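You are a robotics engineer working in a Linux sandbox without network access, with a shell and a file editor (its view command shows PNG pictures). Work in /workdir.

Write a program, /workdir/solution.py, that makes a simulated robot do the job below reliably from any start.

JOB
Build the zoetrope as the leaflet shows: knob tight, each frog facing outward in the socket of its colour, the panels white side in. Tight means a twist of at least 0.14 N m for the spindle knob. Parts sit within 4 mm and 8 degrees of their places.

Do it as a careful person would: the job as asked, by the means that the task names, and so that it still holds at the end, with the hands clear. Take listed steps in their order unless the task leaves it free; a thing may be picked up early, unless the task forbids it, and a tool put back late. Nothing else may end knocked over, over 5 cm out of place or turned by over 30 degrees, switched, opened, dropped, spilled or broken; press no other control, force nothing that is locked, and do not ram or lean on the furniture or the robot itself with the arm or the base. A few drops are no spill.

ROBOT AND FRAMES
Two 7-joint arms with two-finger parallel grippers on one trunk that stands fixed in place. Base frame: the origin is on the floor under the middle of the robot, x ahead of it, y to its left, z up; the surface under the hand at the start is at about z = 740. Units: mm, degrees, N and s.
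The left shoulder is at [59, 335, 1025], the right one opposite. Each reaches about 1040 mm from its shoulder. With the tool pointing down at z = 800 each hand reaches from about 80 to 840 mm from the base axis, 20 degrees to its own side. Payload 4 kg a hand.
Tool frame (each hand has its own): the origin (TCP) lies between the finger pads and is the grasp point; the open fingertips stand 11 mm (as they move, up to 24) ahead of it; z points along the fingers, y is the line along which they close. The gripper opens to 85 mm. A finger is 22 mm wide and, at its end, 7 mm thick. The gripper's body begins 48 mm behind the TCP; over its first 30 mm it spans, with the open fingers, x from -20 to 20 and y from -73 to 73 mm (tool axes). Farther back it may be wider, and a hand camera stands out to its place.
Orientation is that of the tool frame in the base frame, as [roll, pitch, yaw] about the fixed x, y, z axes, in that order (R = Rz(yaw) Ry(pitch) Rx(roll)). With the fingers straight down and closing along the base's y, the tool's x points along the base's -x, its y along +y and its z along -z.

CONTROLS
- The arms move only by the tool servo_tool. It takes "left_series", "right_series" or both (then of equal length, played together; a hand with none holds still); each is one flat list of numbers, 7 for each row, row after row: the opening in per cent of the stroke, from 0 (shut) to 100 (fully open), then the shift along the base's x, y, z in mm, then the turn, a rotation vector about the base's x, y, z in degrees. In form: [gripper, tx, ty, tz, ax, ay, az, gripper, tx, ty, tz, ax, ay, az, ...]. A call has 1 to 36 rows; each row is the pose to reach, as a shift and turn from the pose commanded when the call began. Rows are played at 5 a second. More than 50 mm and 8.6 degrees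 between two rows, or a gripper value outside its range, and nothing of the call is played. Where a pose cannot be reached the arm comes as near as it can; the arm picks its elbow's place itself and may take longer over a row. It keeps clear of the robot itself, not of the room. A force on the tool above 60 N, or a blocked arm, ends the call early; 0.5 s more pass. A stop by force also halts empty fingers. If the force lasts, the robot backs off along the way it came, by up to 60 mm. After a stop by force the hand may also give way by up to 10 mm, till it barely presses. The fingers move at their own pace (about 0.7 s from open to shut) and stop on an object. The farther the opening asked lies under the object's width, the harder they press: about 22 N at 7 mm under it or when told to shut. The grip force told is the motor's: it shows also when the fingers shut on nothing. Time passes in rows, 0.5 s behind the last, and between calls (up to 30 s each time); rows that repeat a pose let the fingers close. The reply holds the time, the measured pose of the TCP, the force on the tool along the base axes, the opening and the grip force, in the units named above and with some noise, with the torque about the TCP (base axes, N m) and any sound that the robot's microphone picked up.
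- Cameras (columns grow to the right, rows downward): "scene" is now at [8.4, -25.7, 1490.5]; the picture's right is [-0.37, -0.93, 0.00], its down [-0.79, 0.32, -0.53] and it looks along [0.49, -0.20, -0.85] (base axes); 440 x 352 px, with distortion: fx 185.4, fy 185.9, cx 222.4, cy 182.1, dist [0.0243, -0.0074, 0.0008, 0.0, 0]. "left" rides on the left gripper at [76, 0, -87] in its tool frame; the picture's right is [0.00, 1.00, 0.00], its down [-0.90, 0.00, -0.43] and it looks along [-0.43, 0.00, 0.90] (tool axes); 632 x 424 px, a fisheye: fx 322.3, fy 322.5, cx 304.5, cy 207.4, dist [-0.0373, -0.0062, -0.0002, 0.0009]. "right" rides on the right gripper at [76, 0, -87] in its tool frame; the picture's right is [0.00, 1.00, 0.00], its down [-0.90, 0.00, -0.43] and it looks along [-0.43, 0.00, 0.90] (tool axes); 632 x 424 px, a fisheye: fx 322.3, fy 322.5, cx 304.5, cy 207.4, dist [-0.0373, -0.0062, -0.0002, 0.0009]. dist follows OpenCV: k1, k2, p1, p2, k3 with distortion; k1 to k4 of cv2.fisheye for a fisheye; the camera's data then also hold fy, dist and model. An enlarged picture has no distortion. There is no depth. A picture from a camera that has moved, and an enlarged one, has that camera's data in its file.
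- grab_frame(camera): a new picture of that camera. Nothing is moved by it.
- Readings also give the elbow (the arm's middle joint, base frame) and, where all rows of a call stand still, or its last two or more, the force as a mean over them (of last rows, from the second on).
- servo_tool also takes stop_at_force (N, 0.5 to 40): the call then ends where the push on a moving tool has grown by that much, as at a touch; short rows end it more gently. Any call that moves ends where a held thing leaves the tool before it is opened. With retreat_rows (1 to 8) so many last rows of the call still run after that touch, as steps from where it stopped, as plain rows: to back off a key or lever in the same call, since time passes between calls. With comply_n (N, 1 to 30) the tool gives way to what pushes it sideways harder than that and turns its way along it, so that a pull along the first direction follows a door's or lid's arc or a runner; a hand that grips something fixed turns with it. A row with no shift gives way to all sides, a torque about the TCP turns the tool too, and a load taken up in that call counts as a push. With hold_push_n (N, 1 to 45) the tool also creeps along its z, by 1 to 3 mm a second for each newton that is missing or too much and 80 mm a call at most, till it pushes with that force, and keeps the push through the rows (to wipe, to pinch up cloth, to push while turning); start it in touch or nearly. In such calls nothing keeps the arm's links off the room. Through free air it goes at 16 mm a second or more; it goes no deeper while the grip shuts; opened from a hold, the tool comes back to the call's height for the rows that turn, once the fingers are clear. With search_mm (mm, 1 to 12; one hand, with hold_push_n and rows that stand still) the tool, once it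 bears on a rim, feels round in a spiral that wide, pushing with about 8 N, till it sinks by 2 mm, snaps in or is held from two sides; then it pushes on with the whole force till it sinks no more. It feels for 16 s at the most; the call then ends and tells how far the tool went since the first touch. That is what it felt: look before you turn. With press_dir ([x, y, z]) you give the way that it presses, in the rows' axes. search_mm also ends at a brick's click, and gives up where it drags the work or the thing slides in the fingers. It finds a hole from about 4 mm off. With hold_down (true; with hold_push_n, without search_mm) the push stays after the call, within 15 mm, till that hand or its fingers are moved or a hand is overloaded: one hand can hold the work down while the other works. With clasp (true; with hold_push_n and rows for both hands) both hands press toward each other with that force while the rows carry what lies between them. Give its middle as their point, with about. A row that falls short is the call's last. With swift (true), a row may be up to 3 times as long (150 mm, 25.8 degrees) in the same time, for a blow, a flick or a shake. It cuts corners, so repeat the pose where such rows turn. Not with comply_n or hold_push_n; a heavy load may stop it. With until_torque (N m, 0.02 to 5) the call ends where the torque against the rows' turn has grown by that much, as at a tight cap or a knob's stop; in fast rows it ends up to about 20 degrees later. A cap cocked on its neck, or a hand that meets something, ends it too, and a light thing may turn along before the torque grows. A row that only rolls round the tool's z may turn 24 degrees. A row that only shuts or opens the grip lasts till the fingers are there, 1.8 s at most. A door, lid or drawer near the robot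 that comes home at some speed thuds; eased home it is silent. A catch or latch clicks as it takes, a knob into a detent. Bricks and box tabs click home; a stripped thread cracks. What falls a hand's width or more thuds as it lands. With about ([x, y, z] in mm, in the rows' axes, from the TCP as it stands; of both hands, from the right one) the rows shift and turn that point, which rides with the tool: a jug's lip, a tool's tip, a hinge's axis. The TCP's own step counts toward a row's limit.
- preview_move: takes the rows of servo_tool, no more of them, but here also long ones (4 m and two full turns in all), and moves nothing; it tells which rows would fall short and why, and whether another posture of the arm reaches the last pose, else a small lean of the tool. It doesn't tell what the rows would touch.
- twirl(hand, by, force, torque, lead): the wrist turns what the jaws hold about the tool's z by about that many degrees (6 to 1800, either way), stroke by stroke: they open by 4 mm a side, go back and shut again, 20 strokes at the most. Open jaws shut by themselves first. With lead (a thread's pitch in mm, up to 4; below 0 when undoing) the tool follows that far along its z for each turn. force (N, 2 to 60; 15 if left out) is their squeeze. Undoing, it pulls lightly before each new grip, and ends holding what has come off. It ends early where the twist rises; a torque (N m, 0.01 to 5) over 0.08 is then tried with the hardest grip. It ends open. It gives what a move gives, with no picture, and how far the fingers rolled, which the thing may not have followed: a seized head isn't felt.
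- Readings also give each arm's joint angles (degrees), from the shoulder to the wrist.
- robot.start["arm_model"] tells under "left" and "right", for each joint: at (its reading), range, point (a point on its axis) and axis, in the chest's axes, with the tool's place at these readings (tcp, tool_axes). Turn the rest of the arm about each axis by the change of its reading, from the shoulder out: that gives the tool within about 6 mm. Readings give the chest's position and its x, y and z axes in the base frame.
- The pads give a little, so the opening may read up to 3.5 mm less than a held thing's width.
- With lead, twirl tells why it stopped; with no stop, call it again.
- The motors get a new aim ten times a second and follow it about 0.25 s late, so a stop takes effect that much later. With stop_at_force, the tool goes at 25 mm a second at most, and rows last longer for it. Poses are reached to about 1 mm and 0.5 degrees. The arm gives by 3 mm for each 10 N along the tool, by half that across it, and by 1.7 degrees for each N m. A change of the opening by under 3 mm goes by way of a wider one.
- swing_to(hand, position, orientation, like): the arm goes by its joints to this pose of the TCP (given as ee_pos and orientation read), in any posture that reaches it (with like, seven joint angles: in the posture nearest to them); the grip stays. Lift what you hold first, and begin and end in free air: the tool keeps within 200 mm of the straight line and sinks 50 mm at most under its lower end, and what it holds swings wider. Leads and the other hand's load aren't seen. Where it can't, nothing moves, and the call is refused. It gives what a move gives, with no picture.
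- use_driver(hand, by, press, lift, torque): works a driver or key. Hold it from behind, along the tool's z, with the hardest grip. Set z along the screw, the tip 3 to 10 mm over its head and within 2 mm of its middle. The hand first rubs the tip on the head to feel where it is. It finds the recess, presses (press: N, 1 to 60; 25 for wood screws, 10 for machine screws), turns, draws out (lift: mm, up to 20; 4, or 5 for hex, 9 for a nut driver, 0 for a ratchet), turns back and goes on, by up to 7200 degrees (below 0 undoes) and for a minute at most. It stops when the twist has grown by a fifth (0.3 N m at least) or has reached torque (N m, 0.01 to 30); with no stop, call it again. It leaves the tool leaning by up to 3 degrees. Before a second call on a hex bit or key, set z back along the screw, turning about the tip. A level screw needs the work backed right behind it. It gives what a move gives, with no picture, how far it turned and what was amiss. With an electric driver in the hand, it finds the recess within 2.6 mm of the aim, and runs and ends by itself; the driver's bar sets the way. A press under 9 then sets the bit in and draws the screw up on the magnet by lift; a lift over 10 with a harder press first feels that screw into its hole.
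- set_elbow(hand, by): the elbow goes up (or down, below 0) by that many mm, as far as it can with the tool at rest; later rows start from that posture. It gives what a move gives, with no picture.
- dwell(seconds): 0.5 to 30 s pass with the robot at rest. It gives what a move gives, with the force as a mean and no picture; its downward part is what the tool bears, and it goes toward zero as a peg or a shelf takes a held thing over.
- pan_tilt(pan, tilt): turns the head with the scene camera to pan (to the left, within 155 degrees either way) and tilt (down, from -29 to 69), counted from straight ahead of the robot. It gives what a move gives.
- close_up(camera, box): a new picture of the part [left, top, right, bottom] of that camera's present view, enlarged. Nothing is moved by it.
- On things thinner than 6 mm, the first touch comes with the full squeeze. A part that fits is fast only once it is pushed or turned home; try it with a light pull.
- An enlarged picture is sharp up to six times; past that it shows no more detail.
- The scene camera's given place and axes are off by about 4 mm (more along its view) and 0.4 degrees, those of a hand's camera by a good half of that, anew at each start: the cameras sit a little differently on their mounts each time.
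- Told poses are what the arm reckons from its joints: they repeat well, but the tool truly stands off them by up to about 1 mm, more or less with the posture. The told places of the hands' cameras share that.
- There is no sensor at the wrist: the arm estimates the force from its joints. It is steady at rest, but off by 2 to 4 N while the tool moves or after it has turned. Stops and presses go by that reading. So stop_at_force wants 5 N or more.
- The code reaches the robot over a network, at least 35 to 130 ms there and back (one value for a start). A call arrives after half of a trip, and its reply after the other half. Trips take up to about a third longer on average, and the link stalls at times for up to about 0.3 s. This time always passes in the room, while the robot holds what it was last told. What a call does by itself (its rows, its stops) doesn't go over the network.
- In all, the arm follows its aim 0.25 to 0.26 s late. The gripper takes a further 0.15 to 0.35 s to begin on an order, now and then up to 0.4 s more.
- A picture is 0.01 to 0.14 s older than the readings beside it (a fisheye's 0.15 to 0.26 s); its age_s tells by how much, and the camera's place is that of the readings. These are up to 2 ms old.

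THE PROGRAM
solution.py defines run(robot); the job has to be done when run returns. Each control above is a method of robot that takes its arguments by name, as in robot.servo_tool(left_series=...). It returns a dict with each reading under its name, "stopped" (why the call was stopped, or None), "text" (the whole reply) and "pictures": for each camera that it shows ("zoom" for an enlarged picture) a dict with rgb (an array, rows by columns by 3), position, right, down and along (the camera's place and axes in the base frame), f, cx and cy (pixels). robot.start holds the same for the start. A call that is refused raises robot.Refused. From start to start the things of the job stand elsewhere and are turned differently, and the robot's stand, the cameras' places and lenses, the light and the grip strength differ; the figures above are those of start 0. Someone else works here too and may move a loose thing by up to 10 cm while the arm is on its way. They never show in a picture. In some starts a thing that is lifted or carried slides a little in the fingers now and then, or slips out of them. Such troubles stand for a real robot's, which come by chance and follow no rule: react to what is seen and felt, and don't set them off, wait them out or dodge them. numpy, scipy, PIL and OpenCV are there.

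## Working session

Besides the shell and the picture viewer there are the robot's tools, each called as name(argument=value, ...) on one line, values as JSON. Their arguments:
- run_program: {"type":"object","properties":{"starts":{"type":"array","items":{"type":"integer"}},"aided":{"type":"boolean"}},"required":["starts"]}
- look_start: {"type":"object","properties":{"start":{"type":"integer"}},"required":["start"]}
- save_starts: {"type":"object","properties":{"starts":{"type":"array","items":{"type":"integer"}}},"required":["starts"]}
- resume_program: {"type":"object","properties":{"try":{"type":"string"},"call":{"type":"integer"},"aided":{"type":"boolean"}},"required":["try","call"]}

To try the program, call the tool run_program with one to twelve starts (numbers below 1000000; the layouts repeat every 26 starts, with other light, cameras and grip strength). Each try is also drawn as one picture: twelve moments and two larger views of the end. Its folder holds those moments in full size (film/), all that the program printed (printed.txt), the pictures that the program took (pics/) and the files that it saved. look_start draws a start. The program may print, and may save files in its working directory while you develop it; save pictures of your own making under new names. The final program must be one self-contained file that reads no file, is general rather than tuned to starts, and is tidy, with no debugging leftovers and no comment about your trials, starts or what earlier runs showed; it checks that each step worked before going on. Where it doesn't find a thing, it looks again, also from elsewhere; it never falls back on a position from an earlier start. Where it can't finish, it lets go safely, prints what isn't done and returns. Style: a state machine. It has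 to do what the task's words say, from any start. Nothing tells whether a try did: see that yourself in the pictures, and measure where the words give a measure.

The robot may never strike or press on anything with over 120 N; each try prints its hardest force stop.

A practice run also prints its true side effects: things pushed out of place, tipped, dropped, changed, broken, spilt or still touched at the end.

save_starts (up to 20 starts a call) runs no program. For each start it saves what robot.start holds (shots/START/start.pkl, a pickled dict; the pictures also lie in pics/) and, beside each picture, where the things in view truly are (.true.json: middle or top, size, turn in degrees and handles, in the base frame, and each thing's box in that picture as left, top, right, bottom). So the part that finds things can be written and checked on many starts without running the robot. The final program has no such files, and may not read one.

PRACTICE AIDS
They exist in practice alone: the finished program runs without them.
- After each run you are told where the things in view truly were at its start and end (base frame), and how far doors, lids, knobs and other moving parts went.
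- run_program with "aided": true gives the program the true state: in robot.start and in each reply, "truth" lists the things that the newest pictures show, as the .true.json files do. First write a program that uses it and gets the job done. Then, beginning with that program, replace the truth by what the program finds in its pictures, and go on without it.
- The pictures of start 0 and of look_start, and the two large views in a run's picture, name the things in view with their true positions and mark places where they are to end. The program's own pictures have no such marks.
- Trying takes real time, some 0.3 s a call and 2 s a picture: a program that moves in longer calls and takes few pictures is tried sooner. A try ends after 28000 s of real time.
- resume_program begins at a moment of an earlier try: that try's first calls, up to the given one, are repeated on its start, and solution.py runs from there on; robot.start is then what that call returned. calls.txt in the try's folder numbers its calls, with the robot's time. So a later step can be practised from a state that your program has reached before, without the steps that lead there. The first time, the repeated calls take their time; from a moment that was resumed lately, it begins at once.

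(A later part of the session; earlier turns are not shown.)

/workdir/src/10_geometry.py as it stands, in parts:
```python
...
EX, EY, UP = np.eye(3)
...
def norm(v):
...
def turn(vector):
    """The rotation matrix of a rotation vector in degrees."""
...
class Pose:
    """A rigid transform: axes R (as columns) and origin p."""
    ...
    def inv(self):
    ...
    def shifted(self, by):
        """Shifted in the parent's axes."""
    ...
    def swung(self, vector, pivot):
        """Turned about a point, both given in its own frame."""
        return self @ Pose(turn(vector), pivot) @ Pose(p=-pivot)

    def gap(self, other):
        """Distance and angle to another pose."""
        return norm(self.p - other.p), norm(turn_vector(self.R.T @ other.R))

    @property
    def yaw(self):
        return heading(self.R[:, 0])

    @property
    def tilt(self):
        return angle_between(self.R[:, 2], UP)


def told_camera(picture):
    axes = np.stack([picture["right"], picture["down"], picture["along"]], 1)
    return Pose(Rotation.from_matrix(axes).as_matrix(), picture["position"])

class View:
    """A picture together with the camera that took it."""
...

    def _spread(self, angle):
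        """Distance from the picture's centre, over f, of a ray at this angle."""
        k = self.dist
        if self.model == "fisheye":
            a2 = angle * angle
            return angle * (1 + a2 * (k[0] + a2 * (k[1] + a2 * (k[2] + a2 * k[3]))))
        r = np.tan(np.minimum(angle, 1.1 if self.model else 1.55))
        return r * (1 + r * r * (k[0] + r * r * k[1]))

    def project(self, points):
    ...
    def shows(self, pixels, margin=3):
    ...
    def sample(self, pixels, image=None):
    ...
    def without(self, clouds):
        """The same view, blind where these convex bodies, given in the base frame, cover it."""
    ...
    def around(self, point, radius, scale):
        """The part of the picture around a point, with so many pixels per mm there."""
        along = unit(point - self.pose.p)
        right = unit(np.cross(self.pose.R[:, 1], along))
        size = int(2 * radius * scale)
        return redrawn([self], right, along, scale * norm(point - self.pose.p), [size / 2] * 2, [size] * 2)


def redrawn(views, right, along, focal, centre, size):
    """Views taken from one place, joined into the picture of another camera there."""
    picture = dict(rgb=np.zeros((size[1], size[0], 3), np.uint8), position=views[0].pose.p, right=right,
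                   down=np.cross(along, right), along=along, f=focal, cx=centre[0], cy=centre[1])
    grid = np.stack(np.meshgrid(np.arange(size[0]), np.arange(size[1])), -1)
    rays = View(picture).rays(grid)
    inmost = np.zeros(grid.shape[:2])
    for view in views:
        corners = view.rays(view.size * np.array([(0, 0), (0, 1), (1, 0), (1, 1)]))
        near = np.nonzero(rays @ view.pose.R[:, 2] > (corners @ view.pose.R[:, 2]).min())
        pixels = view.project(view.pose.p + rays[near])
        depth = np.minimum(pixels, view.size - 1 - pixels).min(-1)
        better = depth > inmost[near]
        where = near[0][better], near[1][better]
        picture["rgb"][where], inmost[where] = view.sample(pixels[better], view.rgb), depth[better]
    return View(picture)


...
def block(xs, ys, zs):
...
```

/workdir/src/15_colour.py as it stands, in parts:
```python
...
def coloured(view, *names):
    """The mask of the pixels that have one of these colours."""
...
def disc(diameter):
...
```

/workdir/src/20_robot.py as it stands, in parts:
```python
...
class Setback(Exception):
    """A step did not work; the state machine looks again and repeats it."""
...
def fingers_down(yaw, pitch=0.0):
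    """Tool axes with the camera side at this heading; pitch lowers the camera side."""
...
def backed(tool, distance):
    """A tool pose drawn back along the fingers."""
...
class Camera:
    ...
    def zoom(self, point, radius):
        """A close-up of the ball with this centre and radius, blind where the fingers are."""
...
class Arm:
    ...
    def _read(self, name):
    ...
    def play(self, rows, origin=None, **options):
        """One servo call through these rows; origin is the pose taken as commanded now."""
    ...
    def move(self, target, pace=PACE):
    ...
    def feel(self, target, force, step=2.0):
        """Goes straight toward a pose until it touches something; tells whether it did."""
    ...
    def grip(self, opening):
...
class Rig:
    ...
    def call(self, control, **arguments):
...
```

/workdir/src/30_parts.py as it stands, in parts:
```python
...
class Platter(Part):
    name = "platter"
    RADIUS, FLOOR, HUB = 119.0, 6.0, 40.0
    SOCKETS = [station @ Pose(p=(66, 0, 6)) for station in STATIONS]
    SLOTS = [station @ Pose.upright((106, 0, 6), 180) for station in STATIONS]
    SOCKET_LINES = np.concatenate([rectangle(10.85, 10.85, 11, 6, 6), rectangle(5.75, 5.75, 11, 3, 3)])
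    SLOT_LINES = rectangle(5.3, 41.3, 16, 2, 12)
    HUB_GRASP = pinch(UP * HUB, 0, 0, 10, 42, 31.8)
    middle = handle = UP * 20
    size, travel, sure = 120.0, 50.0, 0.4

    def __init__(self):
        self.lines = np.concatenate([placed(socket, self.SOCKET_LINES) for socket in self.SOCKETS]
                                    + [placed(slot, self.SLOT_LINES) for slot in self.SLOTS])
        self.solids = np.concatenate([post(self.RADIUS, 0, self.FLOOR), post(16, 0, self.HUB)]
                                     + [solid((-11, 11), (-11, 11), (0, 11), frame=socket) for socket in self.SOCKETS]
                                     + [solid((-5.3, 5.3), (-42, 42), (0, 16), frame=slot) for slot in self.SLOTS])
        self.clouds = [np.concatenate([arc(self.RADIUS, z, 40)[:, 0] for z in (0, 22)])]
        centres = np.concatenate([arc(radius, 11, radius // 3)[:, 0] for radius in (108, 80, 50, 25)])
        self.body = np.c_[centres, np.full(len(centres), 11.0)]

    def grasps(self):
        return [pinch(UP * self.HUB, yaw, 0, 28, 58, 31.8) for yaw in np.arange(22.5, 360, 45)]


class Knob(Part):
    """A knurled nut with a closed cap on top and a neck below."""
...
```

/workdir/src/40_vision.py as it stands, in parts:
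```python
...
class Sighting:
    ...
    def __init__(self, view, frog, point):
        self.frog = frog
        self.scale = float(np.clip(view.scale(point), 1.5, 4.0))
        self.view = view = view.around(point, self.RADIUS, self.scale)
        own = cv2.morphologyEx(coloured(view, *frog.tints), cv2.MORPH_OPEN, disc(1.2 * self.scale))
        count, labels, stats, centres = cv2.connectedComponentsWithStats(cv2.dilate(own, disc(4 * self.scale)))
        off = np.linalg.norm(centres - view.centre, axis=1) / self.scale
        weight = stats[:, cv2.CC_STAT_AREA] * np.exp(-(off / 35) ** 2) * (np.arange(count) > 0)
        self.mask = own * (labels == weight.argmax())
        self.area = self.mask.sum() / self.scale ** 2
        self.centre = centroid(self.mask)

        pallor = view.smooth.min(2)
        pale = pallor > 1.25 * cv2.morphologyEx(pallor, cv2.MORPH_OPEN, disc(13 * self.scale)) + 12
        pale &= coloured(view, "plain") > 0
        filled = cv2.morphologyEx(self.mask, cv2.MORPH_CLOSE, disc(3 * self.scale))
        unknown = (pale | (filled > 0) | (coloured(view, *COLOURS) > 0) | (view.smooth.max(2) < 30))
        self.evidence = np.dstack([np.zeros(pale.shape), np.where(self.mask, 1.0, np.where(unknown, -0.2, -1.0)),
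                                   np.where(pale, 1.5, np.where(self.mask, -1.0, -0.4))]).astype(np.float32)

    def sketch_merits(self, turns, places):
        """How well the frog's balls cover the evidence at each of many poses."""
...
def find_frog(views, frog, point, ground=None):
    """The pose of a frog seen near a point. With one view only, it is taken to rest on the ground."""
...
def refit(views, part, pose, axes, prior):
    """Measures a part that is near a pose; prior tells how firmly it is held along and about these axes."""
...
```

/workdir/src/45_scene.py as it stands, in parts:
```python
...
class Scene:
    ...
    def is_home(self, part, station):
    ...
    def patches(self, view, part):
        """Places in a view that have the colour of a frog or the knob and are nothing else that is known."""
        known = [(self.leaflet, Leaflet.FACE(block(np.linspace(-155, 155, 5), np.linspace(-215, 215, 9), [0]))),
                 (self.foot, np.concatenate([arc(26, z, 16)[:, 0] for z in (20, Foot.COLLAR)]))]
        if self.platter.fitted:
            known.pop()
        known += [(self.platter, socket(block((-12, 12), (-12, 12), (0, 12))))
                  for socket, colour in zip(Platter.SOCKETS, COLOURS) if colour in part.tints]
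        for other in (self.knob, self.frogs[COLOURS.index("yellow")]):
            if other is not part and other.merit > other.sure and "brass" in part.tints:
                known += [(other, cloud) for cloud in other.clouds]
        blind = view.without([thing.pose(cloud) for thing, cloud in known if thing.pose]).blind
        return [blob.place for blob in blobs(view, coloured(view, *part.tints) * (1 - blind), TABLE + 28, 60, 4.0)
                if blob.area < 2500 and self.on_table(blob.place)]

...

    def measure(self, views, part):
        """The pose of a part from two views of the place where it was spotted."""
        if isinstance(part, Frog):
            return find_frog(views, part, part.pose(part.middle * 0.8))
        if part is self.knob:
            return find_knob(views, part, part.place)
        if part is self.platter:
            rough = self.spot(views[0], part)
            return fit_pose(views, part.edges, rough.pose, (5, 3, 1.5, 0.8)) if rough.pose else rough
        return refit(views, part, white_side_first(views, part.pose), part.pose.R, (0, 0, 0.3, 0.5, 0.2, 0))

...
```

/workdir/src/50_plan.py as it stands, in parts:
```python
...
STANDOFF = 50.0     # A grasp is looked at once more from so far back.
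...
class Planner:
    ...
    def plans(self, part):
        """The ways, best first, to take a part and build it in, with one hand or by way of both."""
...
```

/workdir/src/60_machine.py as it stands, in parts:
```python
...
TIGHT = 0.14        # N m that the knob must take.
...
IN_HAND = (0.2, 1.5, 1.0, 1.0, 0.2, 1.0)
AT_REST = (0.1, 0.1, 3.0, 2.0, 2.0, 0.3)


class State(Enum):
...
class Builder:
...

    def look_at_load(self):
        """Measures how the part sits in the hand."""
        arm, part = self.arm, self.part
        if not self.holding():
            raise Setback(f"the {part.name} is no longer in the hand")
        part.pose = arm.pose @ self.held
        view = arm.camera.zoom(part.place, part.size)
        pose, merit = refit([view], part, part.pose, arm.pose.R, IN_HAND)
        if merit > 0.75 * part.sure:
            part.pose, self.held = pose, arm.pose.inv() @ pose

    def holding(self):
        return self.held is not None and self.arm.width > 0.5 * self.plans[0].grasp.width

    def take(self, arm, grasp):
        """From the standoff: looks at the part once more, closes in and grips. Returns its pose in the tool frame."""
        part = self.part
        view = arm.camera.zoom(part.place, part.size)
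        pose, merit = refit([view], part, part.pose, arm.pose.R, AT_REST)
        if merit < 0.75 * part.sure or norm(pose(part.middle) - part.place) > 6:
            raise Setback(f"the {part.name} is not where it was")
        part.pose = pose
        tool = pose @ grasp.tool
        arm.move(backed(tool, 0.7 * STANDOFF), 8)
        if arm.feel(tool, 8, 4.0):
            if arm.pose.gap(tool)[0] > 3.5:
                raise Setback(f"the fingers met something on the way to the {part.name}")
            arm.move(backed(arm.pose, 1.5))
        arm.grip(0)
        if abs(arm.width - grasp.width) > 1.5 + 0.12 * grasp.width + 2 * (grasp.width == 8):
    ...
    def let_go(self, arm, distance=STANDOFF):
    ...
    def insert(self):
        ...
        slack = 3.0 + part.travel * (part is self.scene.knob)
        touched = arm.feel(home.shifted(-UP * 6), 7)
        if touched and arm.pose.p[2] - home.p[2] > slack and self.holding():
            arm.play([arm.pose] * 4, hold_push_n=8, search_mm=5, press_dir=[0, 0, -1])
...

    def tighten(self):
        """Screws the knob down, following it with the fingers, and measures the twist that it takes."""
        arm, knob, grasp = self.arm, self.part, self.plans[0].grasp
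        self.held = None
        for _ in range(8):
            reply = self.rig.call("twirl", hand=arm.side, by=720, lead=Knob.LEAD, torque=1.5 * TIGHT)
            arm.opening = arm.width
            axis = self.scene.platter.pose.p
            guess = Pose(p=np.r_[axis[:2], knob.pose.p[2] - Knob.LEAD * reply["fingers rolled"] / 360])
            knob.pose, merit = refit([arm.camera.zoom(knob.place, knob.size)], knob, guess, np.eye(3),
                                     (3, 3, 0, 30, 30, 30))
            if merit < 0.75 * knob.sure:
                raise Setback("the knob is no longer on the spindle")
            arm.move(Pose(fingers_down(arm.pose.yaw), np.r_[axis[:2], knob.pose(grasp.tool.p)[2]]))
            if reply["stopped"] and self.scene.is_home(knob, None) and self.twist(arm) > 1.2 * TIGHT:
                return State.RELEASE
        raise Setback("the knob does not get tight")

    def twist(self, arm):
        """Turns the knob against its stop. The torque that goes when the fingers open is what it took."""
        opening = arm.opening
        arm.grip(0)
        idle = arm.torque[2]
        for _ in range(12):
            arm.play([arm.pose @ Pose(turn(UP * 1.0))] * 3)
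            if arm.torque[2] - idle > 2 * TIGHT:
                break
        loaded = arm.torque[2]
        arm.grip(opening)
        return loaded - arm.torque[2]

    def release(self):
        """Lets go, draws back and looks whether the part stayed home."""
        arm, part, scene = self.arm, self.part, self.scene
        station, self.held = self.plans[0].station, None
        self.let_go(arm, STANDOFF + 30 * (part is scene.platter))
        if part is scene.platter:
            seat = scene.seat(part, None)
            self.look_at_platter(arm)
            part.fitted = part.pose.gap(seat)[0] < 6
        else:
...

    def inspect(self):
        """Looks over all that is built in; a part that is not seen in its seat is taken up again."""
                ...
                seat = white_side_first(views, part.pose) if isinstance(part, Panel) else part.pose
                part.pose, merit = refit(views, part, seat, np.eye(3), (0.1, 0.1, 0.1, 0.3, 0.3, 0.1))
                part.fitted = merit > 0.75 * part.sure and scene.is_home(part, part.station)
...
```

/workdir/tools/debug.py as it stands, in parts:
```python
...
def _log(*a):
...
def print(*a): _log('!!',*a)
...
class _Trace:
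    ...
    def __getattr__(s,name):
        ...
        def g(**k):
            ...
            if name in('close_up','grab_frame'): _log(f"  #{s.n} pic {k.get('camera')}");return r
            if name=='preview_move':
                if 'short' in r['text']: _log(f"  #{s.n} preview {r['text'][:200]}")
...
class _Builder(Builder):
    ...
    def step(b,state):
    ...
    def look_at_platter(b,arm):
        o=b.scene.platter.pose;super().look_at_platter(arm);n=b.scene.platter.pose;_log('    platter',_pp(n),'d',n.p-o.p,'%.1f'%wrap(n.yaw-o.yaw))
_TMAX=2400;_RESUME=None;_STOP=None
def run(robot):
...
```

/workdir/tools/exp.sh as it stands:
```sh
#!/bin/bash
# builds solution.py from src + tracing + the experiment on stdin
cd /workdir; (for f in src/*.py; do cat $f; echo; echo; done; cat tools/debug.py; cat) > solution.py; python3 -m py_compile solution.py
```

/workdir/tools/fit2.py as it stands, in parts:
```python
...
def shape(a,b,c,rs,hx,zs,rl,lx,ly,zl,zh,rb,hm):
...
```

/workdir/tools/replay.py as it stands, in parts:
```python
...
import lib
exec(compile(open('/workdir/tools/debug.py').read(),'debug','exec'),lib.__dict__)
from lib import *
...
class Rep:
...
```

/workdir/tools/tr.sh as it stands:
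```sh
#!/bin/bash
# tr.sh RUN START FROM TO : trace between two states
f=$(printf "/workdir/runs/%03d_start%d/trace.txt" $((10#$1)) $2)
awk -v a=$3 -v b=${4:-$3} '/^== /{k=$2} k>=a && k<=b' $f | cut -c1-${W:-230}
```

View /workdir/pics/a.png

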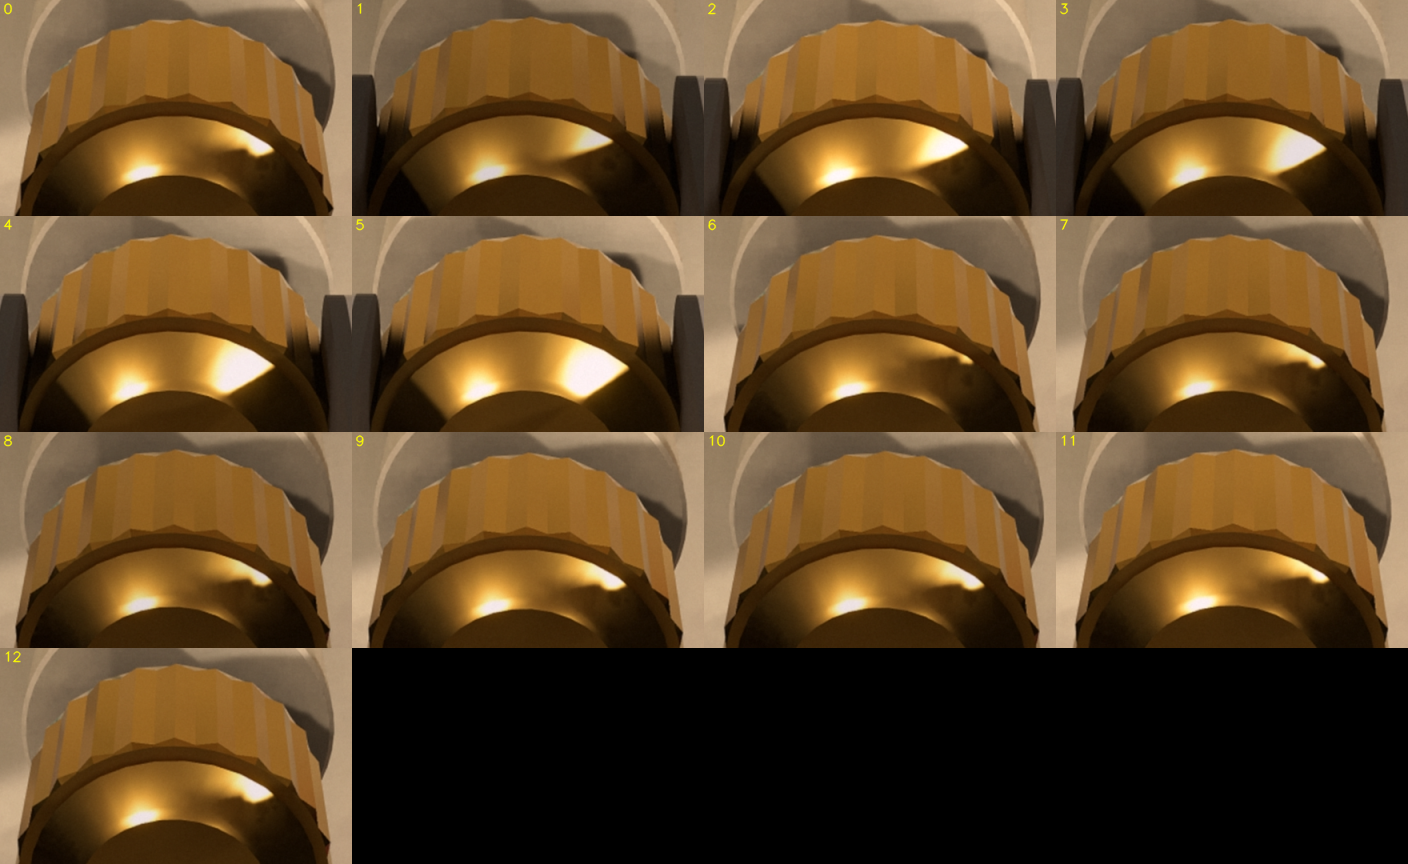

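```bash
cd /workdir
cat > tools/ed.py <<'E'
import sys
def sub(f,a,b):
    p='/workdir/src/'+f if not f.startswith('/') else f
    import glob
    p=glob.glob(p+'*')[0]
    s=open(p).read()
    if s.count(a)!=1: print('!! count',s.count(a),f,a[:70]);return
    open(p,'w').write(s.replace(a,b))
def between(f,a,b,new):
    import glob
    p=glob.glob('/workdir/src/'+f+'*')[0];s=open(p).read()
    assert s.count(a)==1,(s.count(a),a)
    i=s.index(a);j=s.index(b,i+1) if b else len(s)
    open(p,'w').write(s[:i]+new+s[j:])
E
cd tools && python3 - <<'E'
from ed import *
sub('10','''        return redrawn([self], right, along, scale * norm(point - self.pose.p), [size / 2] * 2, [size] * 2)
''','''        part = redrawn([self], right, along, scale * norm(point - self.pose.p), [size / 2] * 2, [size] * 2)
        if self.blind is not None:
            part.blind = self.sample(self.project(self.pose.p + part.rays(part.grid)), self.blind)
        return part
''')
sub('10','''    def _spread(self, angle):''','''    @property
    def grid(self):
        return np.stack(np.meshgrid(*map(np.arange, self.size)), -1)

    def _spread(self, angle):''')
sub('10','''    grid = np.stack(np.meshgrid(np.arange(size[0]), np.arange(size[1])), -1)
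    rays = View(picture).rays(grid)
    inmost = np.zeros(grid.shape[:2])
''','''    blank = View(picture)
    rays, inmost = blank.rays(blank.grid), np.zeros(size[::-1])
''')
sub('40','''        own = cv2.morphologyEx(coloured(view, *frog.tints), cv2.MORPH_OPEN, disc(1.2 * self.scale))
''','''        shown = view.shows(view.grid, 0)
        own = cv2.morphologyEx(coloured(view, *frog.tints) * shown, cv2.MORPH_OPEN, disc(1.2 * self.scale))
''')
sub('40','''np.where(self.mask, -1.0, -0.4))]).astype(np.float32)
''','''np.where(self.mask, -1.0, -0.4))]).astype(np.float32)
        self.evidence[~shown] = 0
''')
sub('45','''    def measure(self, views, part):
        """The pose of a part from two views of the place where it was spotted."""
        if isinstance(part, Frog):
            return find_frog(views, part, part.pose(part.middle * 0.8))
''','''    def unmistakable(self, views, part):
        """The views, blind to the socket that has the same colour as the part."""
        if not isinstance(part, Frog) or not self.platter.pose:
            return views
        socket = self.platter.pose @ Platter.SOCKETS[part.station]
        return [view.without([socket(Platter.SOCKET)]) for view in views]

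    def remeasure(self, views, part, pose, axes, prior):
        return refit(self.unmistakable(views, part), part, pose, axes, prior)

    def measure(self, views, part):
        """The pose of a part from two views of the place where it was spotted."""
        if isinstance(part, Frog):
            return find_frog(self.unmistakable(views, part), part, part.pose(part.middle * 0.8))
''')
sub('45','socket(block((-12, 12), (-12, 12), (0, 12))))','socket(Platter.SOCKET))')
sub('30','''    SOCKET_LINES =''','''    SOCKET = block((-12, 12), (-12, 12), (0, 12))
    SOCKET_LINES =''')
sub('60','''    def look_at_load(self):''','''    def look_at_part(self, arm, expected, prior):
        """Measures the part near an expected pose; tells whether it is there."""
        part = self.part
        view = arm.camera.zoom(expected(part.middle), part.size)
        pose, merit = self.scene.remeasure([view], part, expected, arm.pose.R, prior)
        part.pose = pose if merit > 0.75 * part.sure else expected
        return part.pose is pose

    def look_at_load(self):''')
between('60','''        part.pose = arm.pose @ self.held
        view = arm.camera.zoom(part.place, part.size)
''','''    def holding''','''        self.look_at_part(arm, arm.pose @ self.held, IN_HAND)
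        self.held = arm.pose.inv() @ part.pose

''')
between('60','''        part = self.part
        view = arm.camera.zoom(part.place, part.size)
''','''        arm.move(backed(tool, 0.7''','''        part, place = self.part, self.part.place
        if not self.look_at_part(arm, part.pose, AT_REST) or norm(part.place - place) > 6:
            raise Setback(f"the {part.name} is not where it was")
        tool = part.pose @ grasp.tool
''')
sub('60','''        touched = arm.feel(home.shifted(-UP * 6), 7)
''','''        touched = arm.feel(home.shifted(-UP * 10), 7)
''')
between('60','''    def tighten(self):''','''    def inspect''','''    def tighten(self):
        """Screws the knob down until it stops, and measures the twist that it takes."""
        arm, knob, grasp = self.arm, self.part, self.plans[0].grasp
        self.held = None
        for count in range(8):
            reply = self.rig.call("twirl", hand=arm.side, by=720, lead=Knob.LEAD, torque=1.4 * TIGHT)
            arm.opening, seat = arm.width, self.scene.seat(knob, None)
            arm.move(Pose(fingers_down(arm.pose.yaw), seat(UP * grasp.tool.p[2])))
            rest = knob.pose.p[2] - seat.p[2] - Knob.LEAD * reply["fingers rolled"] / 360
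            if not self.look_at_part(arm, seat.shifted(UP * max(0.0, rest)), SEATED):
                raise Setback("the knob is no longer on the spindle")
            if (reply["stopped"] or count > 2) and self.scene.is_home(knob, None) and self.twist(arm) > 1.2 * TIGHT:
                return State.RELEASE
        raise Setback("the knob does not get tight")

    def twist(self, arm):
        """Turns the knob against its stop with the hardest grip; returns the highest torque that it took."""
        opening, loaded = arm.opening, []
        idle = arm.steady_torque(6)
        arm.grip(0)
        while len(loaded) < 16 and max(loaded, default=idle) - idle < 2 * TIGHT:
            arm.play([arm.pose @ Pose(turn(UP * 3.0))] * 2)
            loaded.append(arm.steady_torque(2))
        arm.grip(opening)
        return max(loaded) - (idle + arm.steady_torque(6)) / 2

    def release(self):
        """Lets go, draws back and looks whether the part stayed home."""
        arm, part, scene = self.arm, self.part, self.scene
        station, self.held = self.plans[0].station, None
        seat = scene.seat(part, station)
        self.let_go(arm, STANDOFF + 30 * (part is scene.platter))
        self.look_at_platter(arm)
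        if part is scene.platter:
            part.fitted = part.pose.gap(seat)[0] < 6
        else:
            there = self.look_at_part(arm, scene.seat(part, station), SEATED)
            part.station, part.fitted = station, there and scene.is_home(part, station)
        self.inspected = False
        return State.CHOOSE if part.fitted else State.LOCATE

''')
sub('60','AT_REST = (0.1, 0.1, 3.0, 2.0, 2.0, 0.3)\n','AT_REST = (0.1, 0.1, 3.0, 2.0, 2.0, 0.3)\nSEATED = (0.2, 0.2, 0.2, 0.5, 0.5, 0.1)\n')
sub('60','part.pose, merit = refit(views, part, seat, np.eye(3), (0.1, 0.1, 0.1, 0.3, 0.3, 0.1))','part.pose, merit = scene.remeasure(views, part, seat, np.eye(3), SEATED)')
sub('20','''    @property
    def force(self):
        return self._read("contact_force")

    @property
    def torque(self):
        return self._read("torque")

    @property
    def joints(self):
        return self._read("joint angles")
''','''    @property
    def joints(self):
        return self._read("joint angles")

    def steady_torque(self, count):
        """The torque about the vertical, as the mean of so many readings."""
        return np.mean([self.rig.call("dwell", seconds=0.5)[f"{self.side}_torque"][2] for _ in range(count)])
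''')
sub('/workdir/tools/debug.py','''            if name=='preview_move':''','''            if name=='dwell': return r
            if name=='preview_move':''')
sub('/workdir/tools/debug.py','''_TMAX=2400''','''    def twist(b,arm):
        r=super().twist(arm);_log('    twist %.2f grip %s'%(r,max(x[2].get(arm.side+'_finger_force',0) for x in b.rig.robot.rec[-30:] if isinstance(x[2],dict))));return r
_TMAX=2400''')
E
cd .. && echo "_TMAX=1500" | tools/exp.sh; cd tools; cat > x.py <<'E'
from replay import *
for st,ks in ((8,[27,34,41,48,55,67,57,29,36]),):
    R=Rep(16,st)
    for k in ks: R.step(k)
E
python3 x.py
```

```text
    refit orange frog m0.96 d[ 0.8  0.3 -0.3] r[-0.6 -1.3  0.3] tip [-0.   0.7 -0.3]
    refit orange frog m0.96 d[-0.1  0.2 -0.1] r[-0.  -0.4  0. ] tip [-0.3  0.2 -0.1]
!! carry: the right arm stopped in row 6 (right hand): the force on the tool changed by as much as was asked; the commanded pose now lies on the row's line, as far along as the tool got
    refit pink frog m0.93 d[-0.4  0.   0.6] r[0.  0.1 0.3] tip [-0.4 -0.   0.6]
    refit pink frog m0.93 d[-0.7 -0.2  0.2] r[-0.1  1.5  0.2] tip [ 0.2 -0.2  0.2]
!! carry: the left arm stopped in row 11 (left hand): the force on the tool changed by as much as was asked; the commanded pose now lies on the row's line, as far along as the tool got
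    refit yellow frog m0.91 d[0.3 0.7 0.8] r[-0.2 -1.7  0.2] tip [-1.1  1.   0.8]
    refit yellow frog m0.90 d[-0.8 -0.   0.7] r[ 0.1 -1.   0.1] tip [-1.6 -0.1  0.7]
    refit red frog m0.99 d[ 0.5  1.2 -0. ] r[ 0.3 -0.1 -0.2] tip [ 0.4  1.1 -0.1]
    refit red frog m0.99 d[ 0.1  0.3 -0.1] r[ 0.1  0.1 -0.2] tip [ 0.1  0.2 -0.1]
    refit teal frog m0.90 d[-1.1 -0.3 -0.7] r[-0.7  0.2 -0. ] tip [-0.9  0.5 -0.7]
    refit teal frog m0.85 d[ 0.4  0.2 -0.1] r[-0.1  1.2  0.2] tip [ 1.7  0.3 -0.1]
    refit purple frog m1.00 d[-0.  -0.3  0.1] r[ 0.1 -0.3  0. ] tip [-0.3 -0.4  0.1]
    refit purple frog m0.91 d[-0.6  0.2  0.3] r[-0.1  0.3  0. ] tip [-0.3  0.2  0.3]
!! carry: the left arm fell short by 16 mm and 2 degrees
    refit teal frog m0.95 d[-1.2  0.8 -0.3] r[ 0.1 -0.3 -0.8] tip [-1.5  0.6 -0.3]
    refit orange frog m1.02 d[-0.4 -0.1 -0.6] r[-0.1 -0.3  0.7] tip [-0.6 -0.1 -0.6]
    refit pink frog m1.04 d[-1.1  0.1 -0.5] r[-0.1 -0.3  0.4] tip [-1.3  0.2 -0.5]
```

run_program(starts=[0,1,3,5,16,20], aided=true)

```text
start 0: the program ran to its end; ended at 1509 s after 796 calls; force stops 0; side effects: zoe panel is still touched; picture: runs/019_start0/film.png
truly, at the start (base frame, mm): zoetrope foot middle [458.0, -252.0, 781.0], turned 45.0 degrees; zoetrope platter middle [600.0, -624.0, 771.0], turned -88.0 degrees; hopping frog middle [621.0, -84.0, 761.0], turned -121.0 degrees; drum panel middle [372.0, 160.0, 801.0], turned -90.0 degrees; hopping frog middle [725.0, 40.0, 767.0], turned 9.0 degrees; drum panel middle [410.0, 160.0, 801.0], turned -90.0 degrees; hopping frog middle [586.0, 240.0, 773.0], turned 55.0 degrees; drum panel middle [448.0, 160.0, 801.0], turned -90.0 degrees; hopping frog middle [607.0, 8.0, 788.0], turned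 -109.0 degrees; drum panel middle [486.0, 160.0, 801.0], turned -90.0 degrees; hopping frog middle [387.0, -92.0, 779.0], turned 103.0 degrees; drum panel middle [524.0, 160.0, 801.0], turned -90.0 degrees; hopping frog middle [468.0, 254.0, 776.0], turned -22.0 degrees; drum panel middle [562.0, 160.0, 801.0], turned -90.0 degrees; hopping frog middle [674.0, 119.0, 770.0], turned -30.0 degrees; drum panel middle [600.0, 160.0, 801.0], turned -90.0 degrees
truly, at the end (base frame, mm): zoetrope foot middle [457.0, -252.0, 781.0], turned 45.0 degrees; zoetrope platter middle [457.0, -252.0, 792.0], turned -71.0 degrees; hopping frog middle [395.0, -273.0, 800.0], turned -71.0 degrees; drum panel middle [357.0, -286.0, 829.0], turned -71.0 degrees; hopping frog middle [429.0, -311.0, 806.0], turned -26.0 degrees; drum panel middle [417.0, -349.0, 837.0], turned -26.0 degrees; hopping frog middle [479.0, -314.0, 812.0], turned 17.0 degrees; drum panel middle [492.0, -351.0, 830.0], turned 19.0 degrees; hopping frog middle [517.0, -280.0, 817.0], turned 64.0 degrees; drum panel middle [552.0, -296.0, 830.0], turned 64.0 degrees; hopping frog middle [519.0, -229.0, 818.0], turned 109.0 degrees; drum panel middle [503.0, 58.0, 764.0], turned -176.0 degrees; hopping frog middle [485.0, -192.0, 813.0], turned 155.0 degrees; drum panel middle [424.0, -151.0, 834.0], turned -160.0 degrees; hopping frog middle [436.0, -190.0, 807.0], turned -161.0 degrees; drum panel middle [600.0, 160.0, 801.0], turned -90.0 degrees
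10 fitted loca:knob rele:yellow rele:pink loca:pink loca:pink loca:yellow loca:pink loca:yellow loca:pink loca:yellow loca:pink loca:yellow loca:yellow loca:pink loca:yellow loca:red loca:purple loca:purple loca:red loca:orange loca:orange loca:red loca:red loca:purple loca:orange loca:red loca:orange loca:re

start 1: the program ran to its end; ended at 208 s after 114 calls; force stops 0; side effects: none; picture: runs/019_start1/film.png
truly, at the start (base frame, mm): zoetrope foot middle [573.0, -94.0, 781.0], turned 103.0 degrees; zoetrope platter middle [581.0, -414.0, 771.0], turned -92.0 degrees; hopping frog middle [649.0, 67.0, 761.0], turned -148.0 degrees; drum panel middle [422.0, 310.0, 801.0], turned -90.0 degrees; hopping frog middle [415.0, -53.0, 767.0], turned -16.0 degrees; drum panel middle [460.0, 310.0, 801.0], turned -90.0 degrees; hopping frog middle [717.0, 166.0, 773.0], turned -94.0 degrees; drum panel middle [498.0, 310.0, 801.0], turned -90.0 degrees; hopping frog middle [413.0, 181.0, 788.0], turned 71.0 degrees; drum panel middle [536.0, 310.0, 801.0], turned -90.0 degrees; hopping frog middle [552.0, 62.0, 754.0], turned -105.0 degrees; drum panel middle [574.0, 310.0, 801.0], turned -90.0 degrees; drum panel middle [612.0, 310.0, 801.0], turned -90.0 degrees; hopping frog middle [494.0, 194.0, 781.0], turned -90.0 degrees; drum panel middle [650.0, 310.0, 801.0], turned -90.0 degrees; hopping frog middle [440.0, 66.0, 764.0], turned -20.0 degrees
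truly, at the end (base frame, mm): zoetrope foot middle [573.0, -94.0, 781.0], turned 103.0 degrees; zoetrope platter middle [573.0, -94.0, 792.0], turned -92.0 degrees; hopping frog middle [649.0, 67.0, 761.0], turned -148.0 degrees; drum panel middle [422.0, 310.0, 801.0], turned -90.0 degrees; hopping frog middle [415.0, -53.0, 767.0], turned -16.0 degrees; drum panel middle [460.0, 310.0, 801.0], turned -90.0 degrees; hopping frog middle [717.0, 166.0, 773.0], turned -94.0 degrees; drum panel middle [498.0, 310.0, 801.0], turned -90.0 degrees; hopping frog middle [413.0, 181.0, 788.0], turned 71.0 degrees; drum panel middle [536.0, 310.0, 801.0], turned -90.0 degrees; hopping frog middle [578.0, 174.0, 765.0], turned -104.0 degrees; drum panel middle [574.0, 310.0, 801.0], turned -90.0 degrees; hopping frog middle [722.0, 348.0, 776.0], turned 94.0 degrees; drum panel middle [612.0, 310.0, 801.0], turned -90.0 degrees; hopping frog middle [494.0, 194.0, 781.0], turned -90.0 degrees; drum panel middle [650.0, 310.0, 801.0], turned -90.0 degrees
0 fitted rele:platter loca:platter loca:platter loca:platter loca:platter loca:platter loca:platter

start 3: the program ran to its end; ended at 1506 s after 844 calls; force stops 0; side effects: none; picture: runs/019_start3/film.png
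truly, at the start (base frame, mm): zoetrope foot middle [578.0, -166.0, 781.0], turned 17.0 degrees; zoetrope platter middle [629.0, -551.0, 771.0], turned -99.0 degrees; hopping frog middle [540.0, -5.0, 761.0], turned -4.0 degrees; drum panel middle [422.0, 260.0, 801.0], turned -90.0 degrees; hopping frog middle [736.0, 326.0, 767.0], turned 162.0 degrees; drum panel middle [460.0, 260.0, 801.0], turned -90.0 degrees; hopping frog middle [496.0, 334.0, 773.0], turned 120.0 degrees; drum panel middle [498.0, 260.0, 801.0], turned -90.0 degrees; hopping frog middle [622.0, 132.0, 788.0], turned 80.0 degrees; drum panel middle [536.0, 260.0, 801.0], turned -90.0 degrees; hopping frog middle [727.0, 220.0, 779.0], turned 122.0 degrees; drum panel middle [574.0, 260.0, 801.0], turned -90.0 degrees; hopping frog middle [369.0, 212.0, 776.0], turned -121.0 degrees; drum panel middle [612.0, 260.0, 801.0], turned -90.0 degrees; hopping frog middle [495.0, 67.0, 781.0], turned -153.0 degrees; drum panel middle [650.0, 260.0, 801.0], turned -90.0 degrees
truly, at the end (base frame, mm): zoetrope foot middle [575.0, -167.0, 781.0], turned 19.0 degrees; zoetrope platter middle [575.0, -167.0, 792.0], turned -37.0 degrees; hopping frog middle [535.0, -219.0, 799.0], turned -37.0 degrees; drum panel middle [680.0, -152.0, 828.0], turned 98.0 degrees; hopping frog middle [454.0, 0.0, 767.0], turned -172.0 degrees; drum panel middle [639.0, -82.0, 828.0], turned 143.0 degrees; hopping frog middle [628.0, -207.0, 811.0], turned 53.0 degrees; drum panel middle [659.0, -231.0, 828.0], turned 53.0 degrees; hopping frog middle [640.0, -158.0, 815.0], turned 98.0 degrees; drum panel middle [560.0, -62.0, 828.0], turned -172.0 degrees; hopping frog middle [614.0, -114.0, 817.0], turned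 143.0 degrees; drum panel middle [589.0, -272.0, 828.0], turned 8.0 degrees; hopping frog middle [566.0, -102.0, 814.0], turned -172.0 degrees; drum panel middle [490.0, -103.0, 828.0], turned -127.0 degrees; hopping frog middle [523.0, -128.0, 808.0], turned -127.0 degrees; drum panel middle [470.0, -182.0, 828.0], turned -82.0 degrees
13 fitted carr:orange carr:orange carr:orange inse:orange inse:orange inse:orange inse:orange loca:blue loca:red loca:pink loca:red loca:green loca:pink loca:green loca:red loca:pink loca:pink loca:red loca:pink loca:pink loca:red loca:pink loca:red loca:red loca:teal loca:teal loca:teal loca:teal loca:teal l

start 5: the program ran to its end; ended at 234 s after 122 calls; force stops 0; side effects: none; picture: runs/019_start5/film.png
truly, at the start (base frame, mm): zoetrope foot middle [505.0, -233.0, 781.0], turned -85.0 degrees; zoetrope platter middle [554.0, -658.0, 771.0], turned -20.0 degrees; hopping frog middle [548.0, -121.0, 757.0], turned -64.0 degrees; drum panel middle [322.0, 160.0, 801.0], turned -90.0 degrees; hopping frog middle [395.0, 238.0, 767.0], turned 40.0 degrees; drum panel middle [360.0, 160.0, 801.0], turned -90.0 degrees; hopping frog middle [646.0, 19.0, 773.0], turned -76.0 degrees; drum panel middle [398.0, 160.0, 801.0], turned -90.0 degrees; hopping frog middle [276.0, -179.0, 777.0], turned -72.0 degrees; drum panel middle [436.0, 160.0, 801.0], turned -90.0 degrees; hopping frog middle [285.0, 64.0, 779.0], turned -85.0 degrees; drum panel middle [474.0, 160.0, 801.0], turned -90.0 degrees; hopping frog middle [306.0, 251.0, 776.0], turned 111.0 degrees; drum panel middle [512.0, 160.0, 801.0], turned -90.0 degrees; hopping frog middle [356.0, -344.0, 770.0], turned 120.0 degrees; drum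 panel middle [550.0, 160.0, 801.0], turned -90.0 degrees
truly, at the end (base frame, mm): zoetrope foot middle [505.0, -233.0, 781.0], turned -85.0 degrees; zoetrope platter middle [506.0, -233.0, 792.0], turned -19.0 degrees; hopping frog middle [532.0, 19.0, 768.0], turned -64.0 degrees; drum panel middle [322.0, 160.0, 801.0], turned -90.0 degrees; hopping frog middle [395.0, 238.0, 767.0], turned 40.0 degrees; drum panel middle [360.0, 160.0, 801.0], turned -90.0 degrees; hopping frog middle [646.0, 19.0, 773.0], turned -76.0 degrees; drum panel middle [398.0, 160.0, 801.0], turned -90.0 degrees; hopping frog middle [276.0, -179.0, 777.0], turned -72.0 degrees; drum panel middle [436.0, 160.0, 801.0], turned -90.0 degrees; hopping frog middle [285.0, 64.0, 779.0], turned -85.0 degrees; drum panel middle [474.0, 160.0, 801.0], turned -90.0 degrees; hopping frog middle [306.0, 251.0, 776.0], turned 111.0 degrees; drum panel middle [512.0, 160.0, 801.0], turned -90.0 degrees; hopping frog middle [356.0, -344.0, 770.0], turned 120.0 degrees; drum panel middle [550.0, 160.0, 801.0], turned -90.0 degrees
1 fitted plan:knob plan:knob plan:knob plan:knob plan:knob plan:knob plan:knob

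start 16: the program ran to its end; ended at 162 s after 126 calls; force stops 0; side effects: none; picture: runs/019_start16/film.png
truly, at the start (base frame, mm): zoetrope foot middle [331.0, -235.0, 781.0], turned -165.0 degrees; zoetrope platter middle [356.0, -657.0, 771.0], turned -68.0 degrees; hopping frog middle [461.0, 256.0, 761.0], turned 75.0 degrees; drum panel middle [272.0, 160.0, 801.0], turned -90.0 degrees; hopping frog middle [312.0, -81.0, 767.0], turned 161.0 degrees; drum panel middle [310.0, 160.0, 801.0], turned -90.0 degrees; hopping frog middle [580.0, 208.0, 773.0], turned 32.0 degrees; drum panel middle [348.0, 160.0, 801.0], turned -90.0 degrees; hopping frog middle [256.0, 40.0, 788.0], turned -15.0 degrees; drum panel middle [386.0, 160.0, 801.0], turned -90.0 degrees; hopping frog middle [579.0, 75.0, 779.0], turned 128.0 degrees; drum panel middle [424.0, 160.0, 801.0], turned -90.0 degrees; hopping frog middle [494.0, 38.0, 787.0], turned 61.0 degrees; drum panel middle [462.0, 160.0, 801.0], turned -90.0 degrees; hopping frog middle [511.0, -122.0, 770.0], turned 157.0 degrees; drum panel middle [500.0, 160.0, 801.0], turned -90.0 degrees
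truly, at the end (base frame, mm): zoetrope foot middle [331.0, -235.0, 781.0], turned -165.0 degrees; zoetrope platter middle [356.0, -657.0, 771.0], turned -68.0 degrees; hopping frog middle [461.0, 256.0, 761.0], turned 75.0 degrees; drum panel middle [272.0, 160.0, 801.0], turned -90.0 degrees; hopping frog middle [312.0, -81.0, 767.0], turned 161.0 degrees; drum panel middle [310.0, 160.0, 801.0], turned -90.0 degrees; hopping frog middle [580.0, 208.0, 773.0], turned 32.0 degrees; drum panel middle [348.0, 160.0, 801.0], turned -90.0 degrees; hopping frog middle [256.0, 40.0, 788.0], turned -15.0 degrees; drum panel middle [386.0, 160.0, 801.0], turned -90.0 degrees; hopping frog middle [579.0, 75.0, 779.0], turned 128.0 degrees; drum panel middle [424.0, 160.0, 801.0], turned -90.0 degrees; hopping frog middle [494.0, 38.0, 787.0], turned 61.0 degrees; drum panel middle [462.0, 160.0, 801.0], turned -90.0 degrees; hopping frog middle [511.0, -122.0, 770.0], turned 157.0 degrees; drum panel middle [500.0, 160.0, 801.0], turned -90.0 degrees
0 fitted plan:platter plan:platter plan:platter plan:platter plan:platter pick:platter pick:platter

start 20: the program ran to its end; ended at 1503 s after 834 calls; force stops 0; side effects: zoe panel is still touched; picture: runs/019_start20/film.png
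truly, at the start (base frame, mm): zoetrope foot middle [428.0, -110.0, 781.0], turned -113.0 degrees; zoetrope platter middle [375.0, -506.0, 771.0], turned -162.0 degrees; hopping frog middle [211.0, 313.0, 761.0], turned -15.0 degrees; drum panel middle [251.0, 297.0, 801.0], turned -89.0 degrees; hopping frog middle [221.0, -62.0, 767.0], turned -74.0 degrees; drum panel middle [289.0, 298.0, 801.0], turned -89.0 degrees; hopping frog middle [386.0, 94.0, 784.0], turned -128.0 degrees; drum panel middle [327.0, 298.0, 801.0], turned -89.0 degrees; hopping frog middle [258.0, 3.0, 777.0], turned 146.0 degrees; drum panel middle [365.0, 299.0, 801.0], turned -89.0 degrees; hopping frog middle [601.0, 299.0, 779.0], turned 27.0 degrees; drum panel middle [403.0, 299.0, 801.0], turned -89.0 degrees; hopping frog middle [436.0, 176.0, 787.0], turned -14.0 degrees; drum panel middle [441.0, 300.0, 801.0], turned -89.0 degrees; hopping frog middle [249.0, 177.0, 781.0], turned 71.0 degrees; drum panel middle [479.0, 300.0, 801.0], turned -89.0 degrees
truly, at the end (base frame, mm): zoetrope foot middle [428.0, -110.0, 781.0], turned -114.0 degrees; zoetrope platter middle [428.0, -110.0, 792.0], turned -163.0 degrees; hopping frog middle [408.0, -47.0, 799.0], turned -163.0 degrees; drum panel middle [379.0, -204.0, 828.0], turned -28.0 degrees; hopping frog middle [369.0, -79.0, 805.0], turned -118.0 degrees; drum panel middle [511.0, -336.0, 801.0], turned 61.0 degrees; hopping frog middle [364.0, -130.0, 811.0], turned -73.0 degrees; drum panel middle [325.0, -142.0, 828.0], turned -73.0 degrees; hopping frog middle [397.0, -169.0, 815.0], turned -28.0 degrees; drum panel middle [424.0, 213.0, 763.0], turned 80.0 degrees; hopping frog middle [447.0, -173.0, 817.0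], turned 17.0 degrees; drum panel middle [397.0, -9.0, 828.0], turned -163.0 degrees; hopping frog middle [486.0, -141.0, 814.0], turned 61.0 degrees; drum panel middle [254.0, -39.0, 742.0], turned -119.0 degrees; hopping frog middle [490.0, -91.0, 808.0], turned 107.0 degrees; drum panel middle [531.0, -78.0, 828.0], turned 107.0 degrees
13 fitted plan:knob pick:red pick:red loca:pink loca:orange loca:pink loca:orange loca:red loca:pink loca:red loca:pink loca:orange loca:red loca:orange loca:pink loca:orange loca:pink loca:orange loca:pink loca:orange loca:red loca:red carr:p4 inse:p5 inse:p6 inse:p6 inse:p2 inse:p2 inse:p2 set_:p2 TIMEOUT
```

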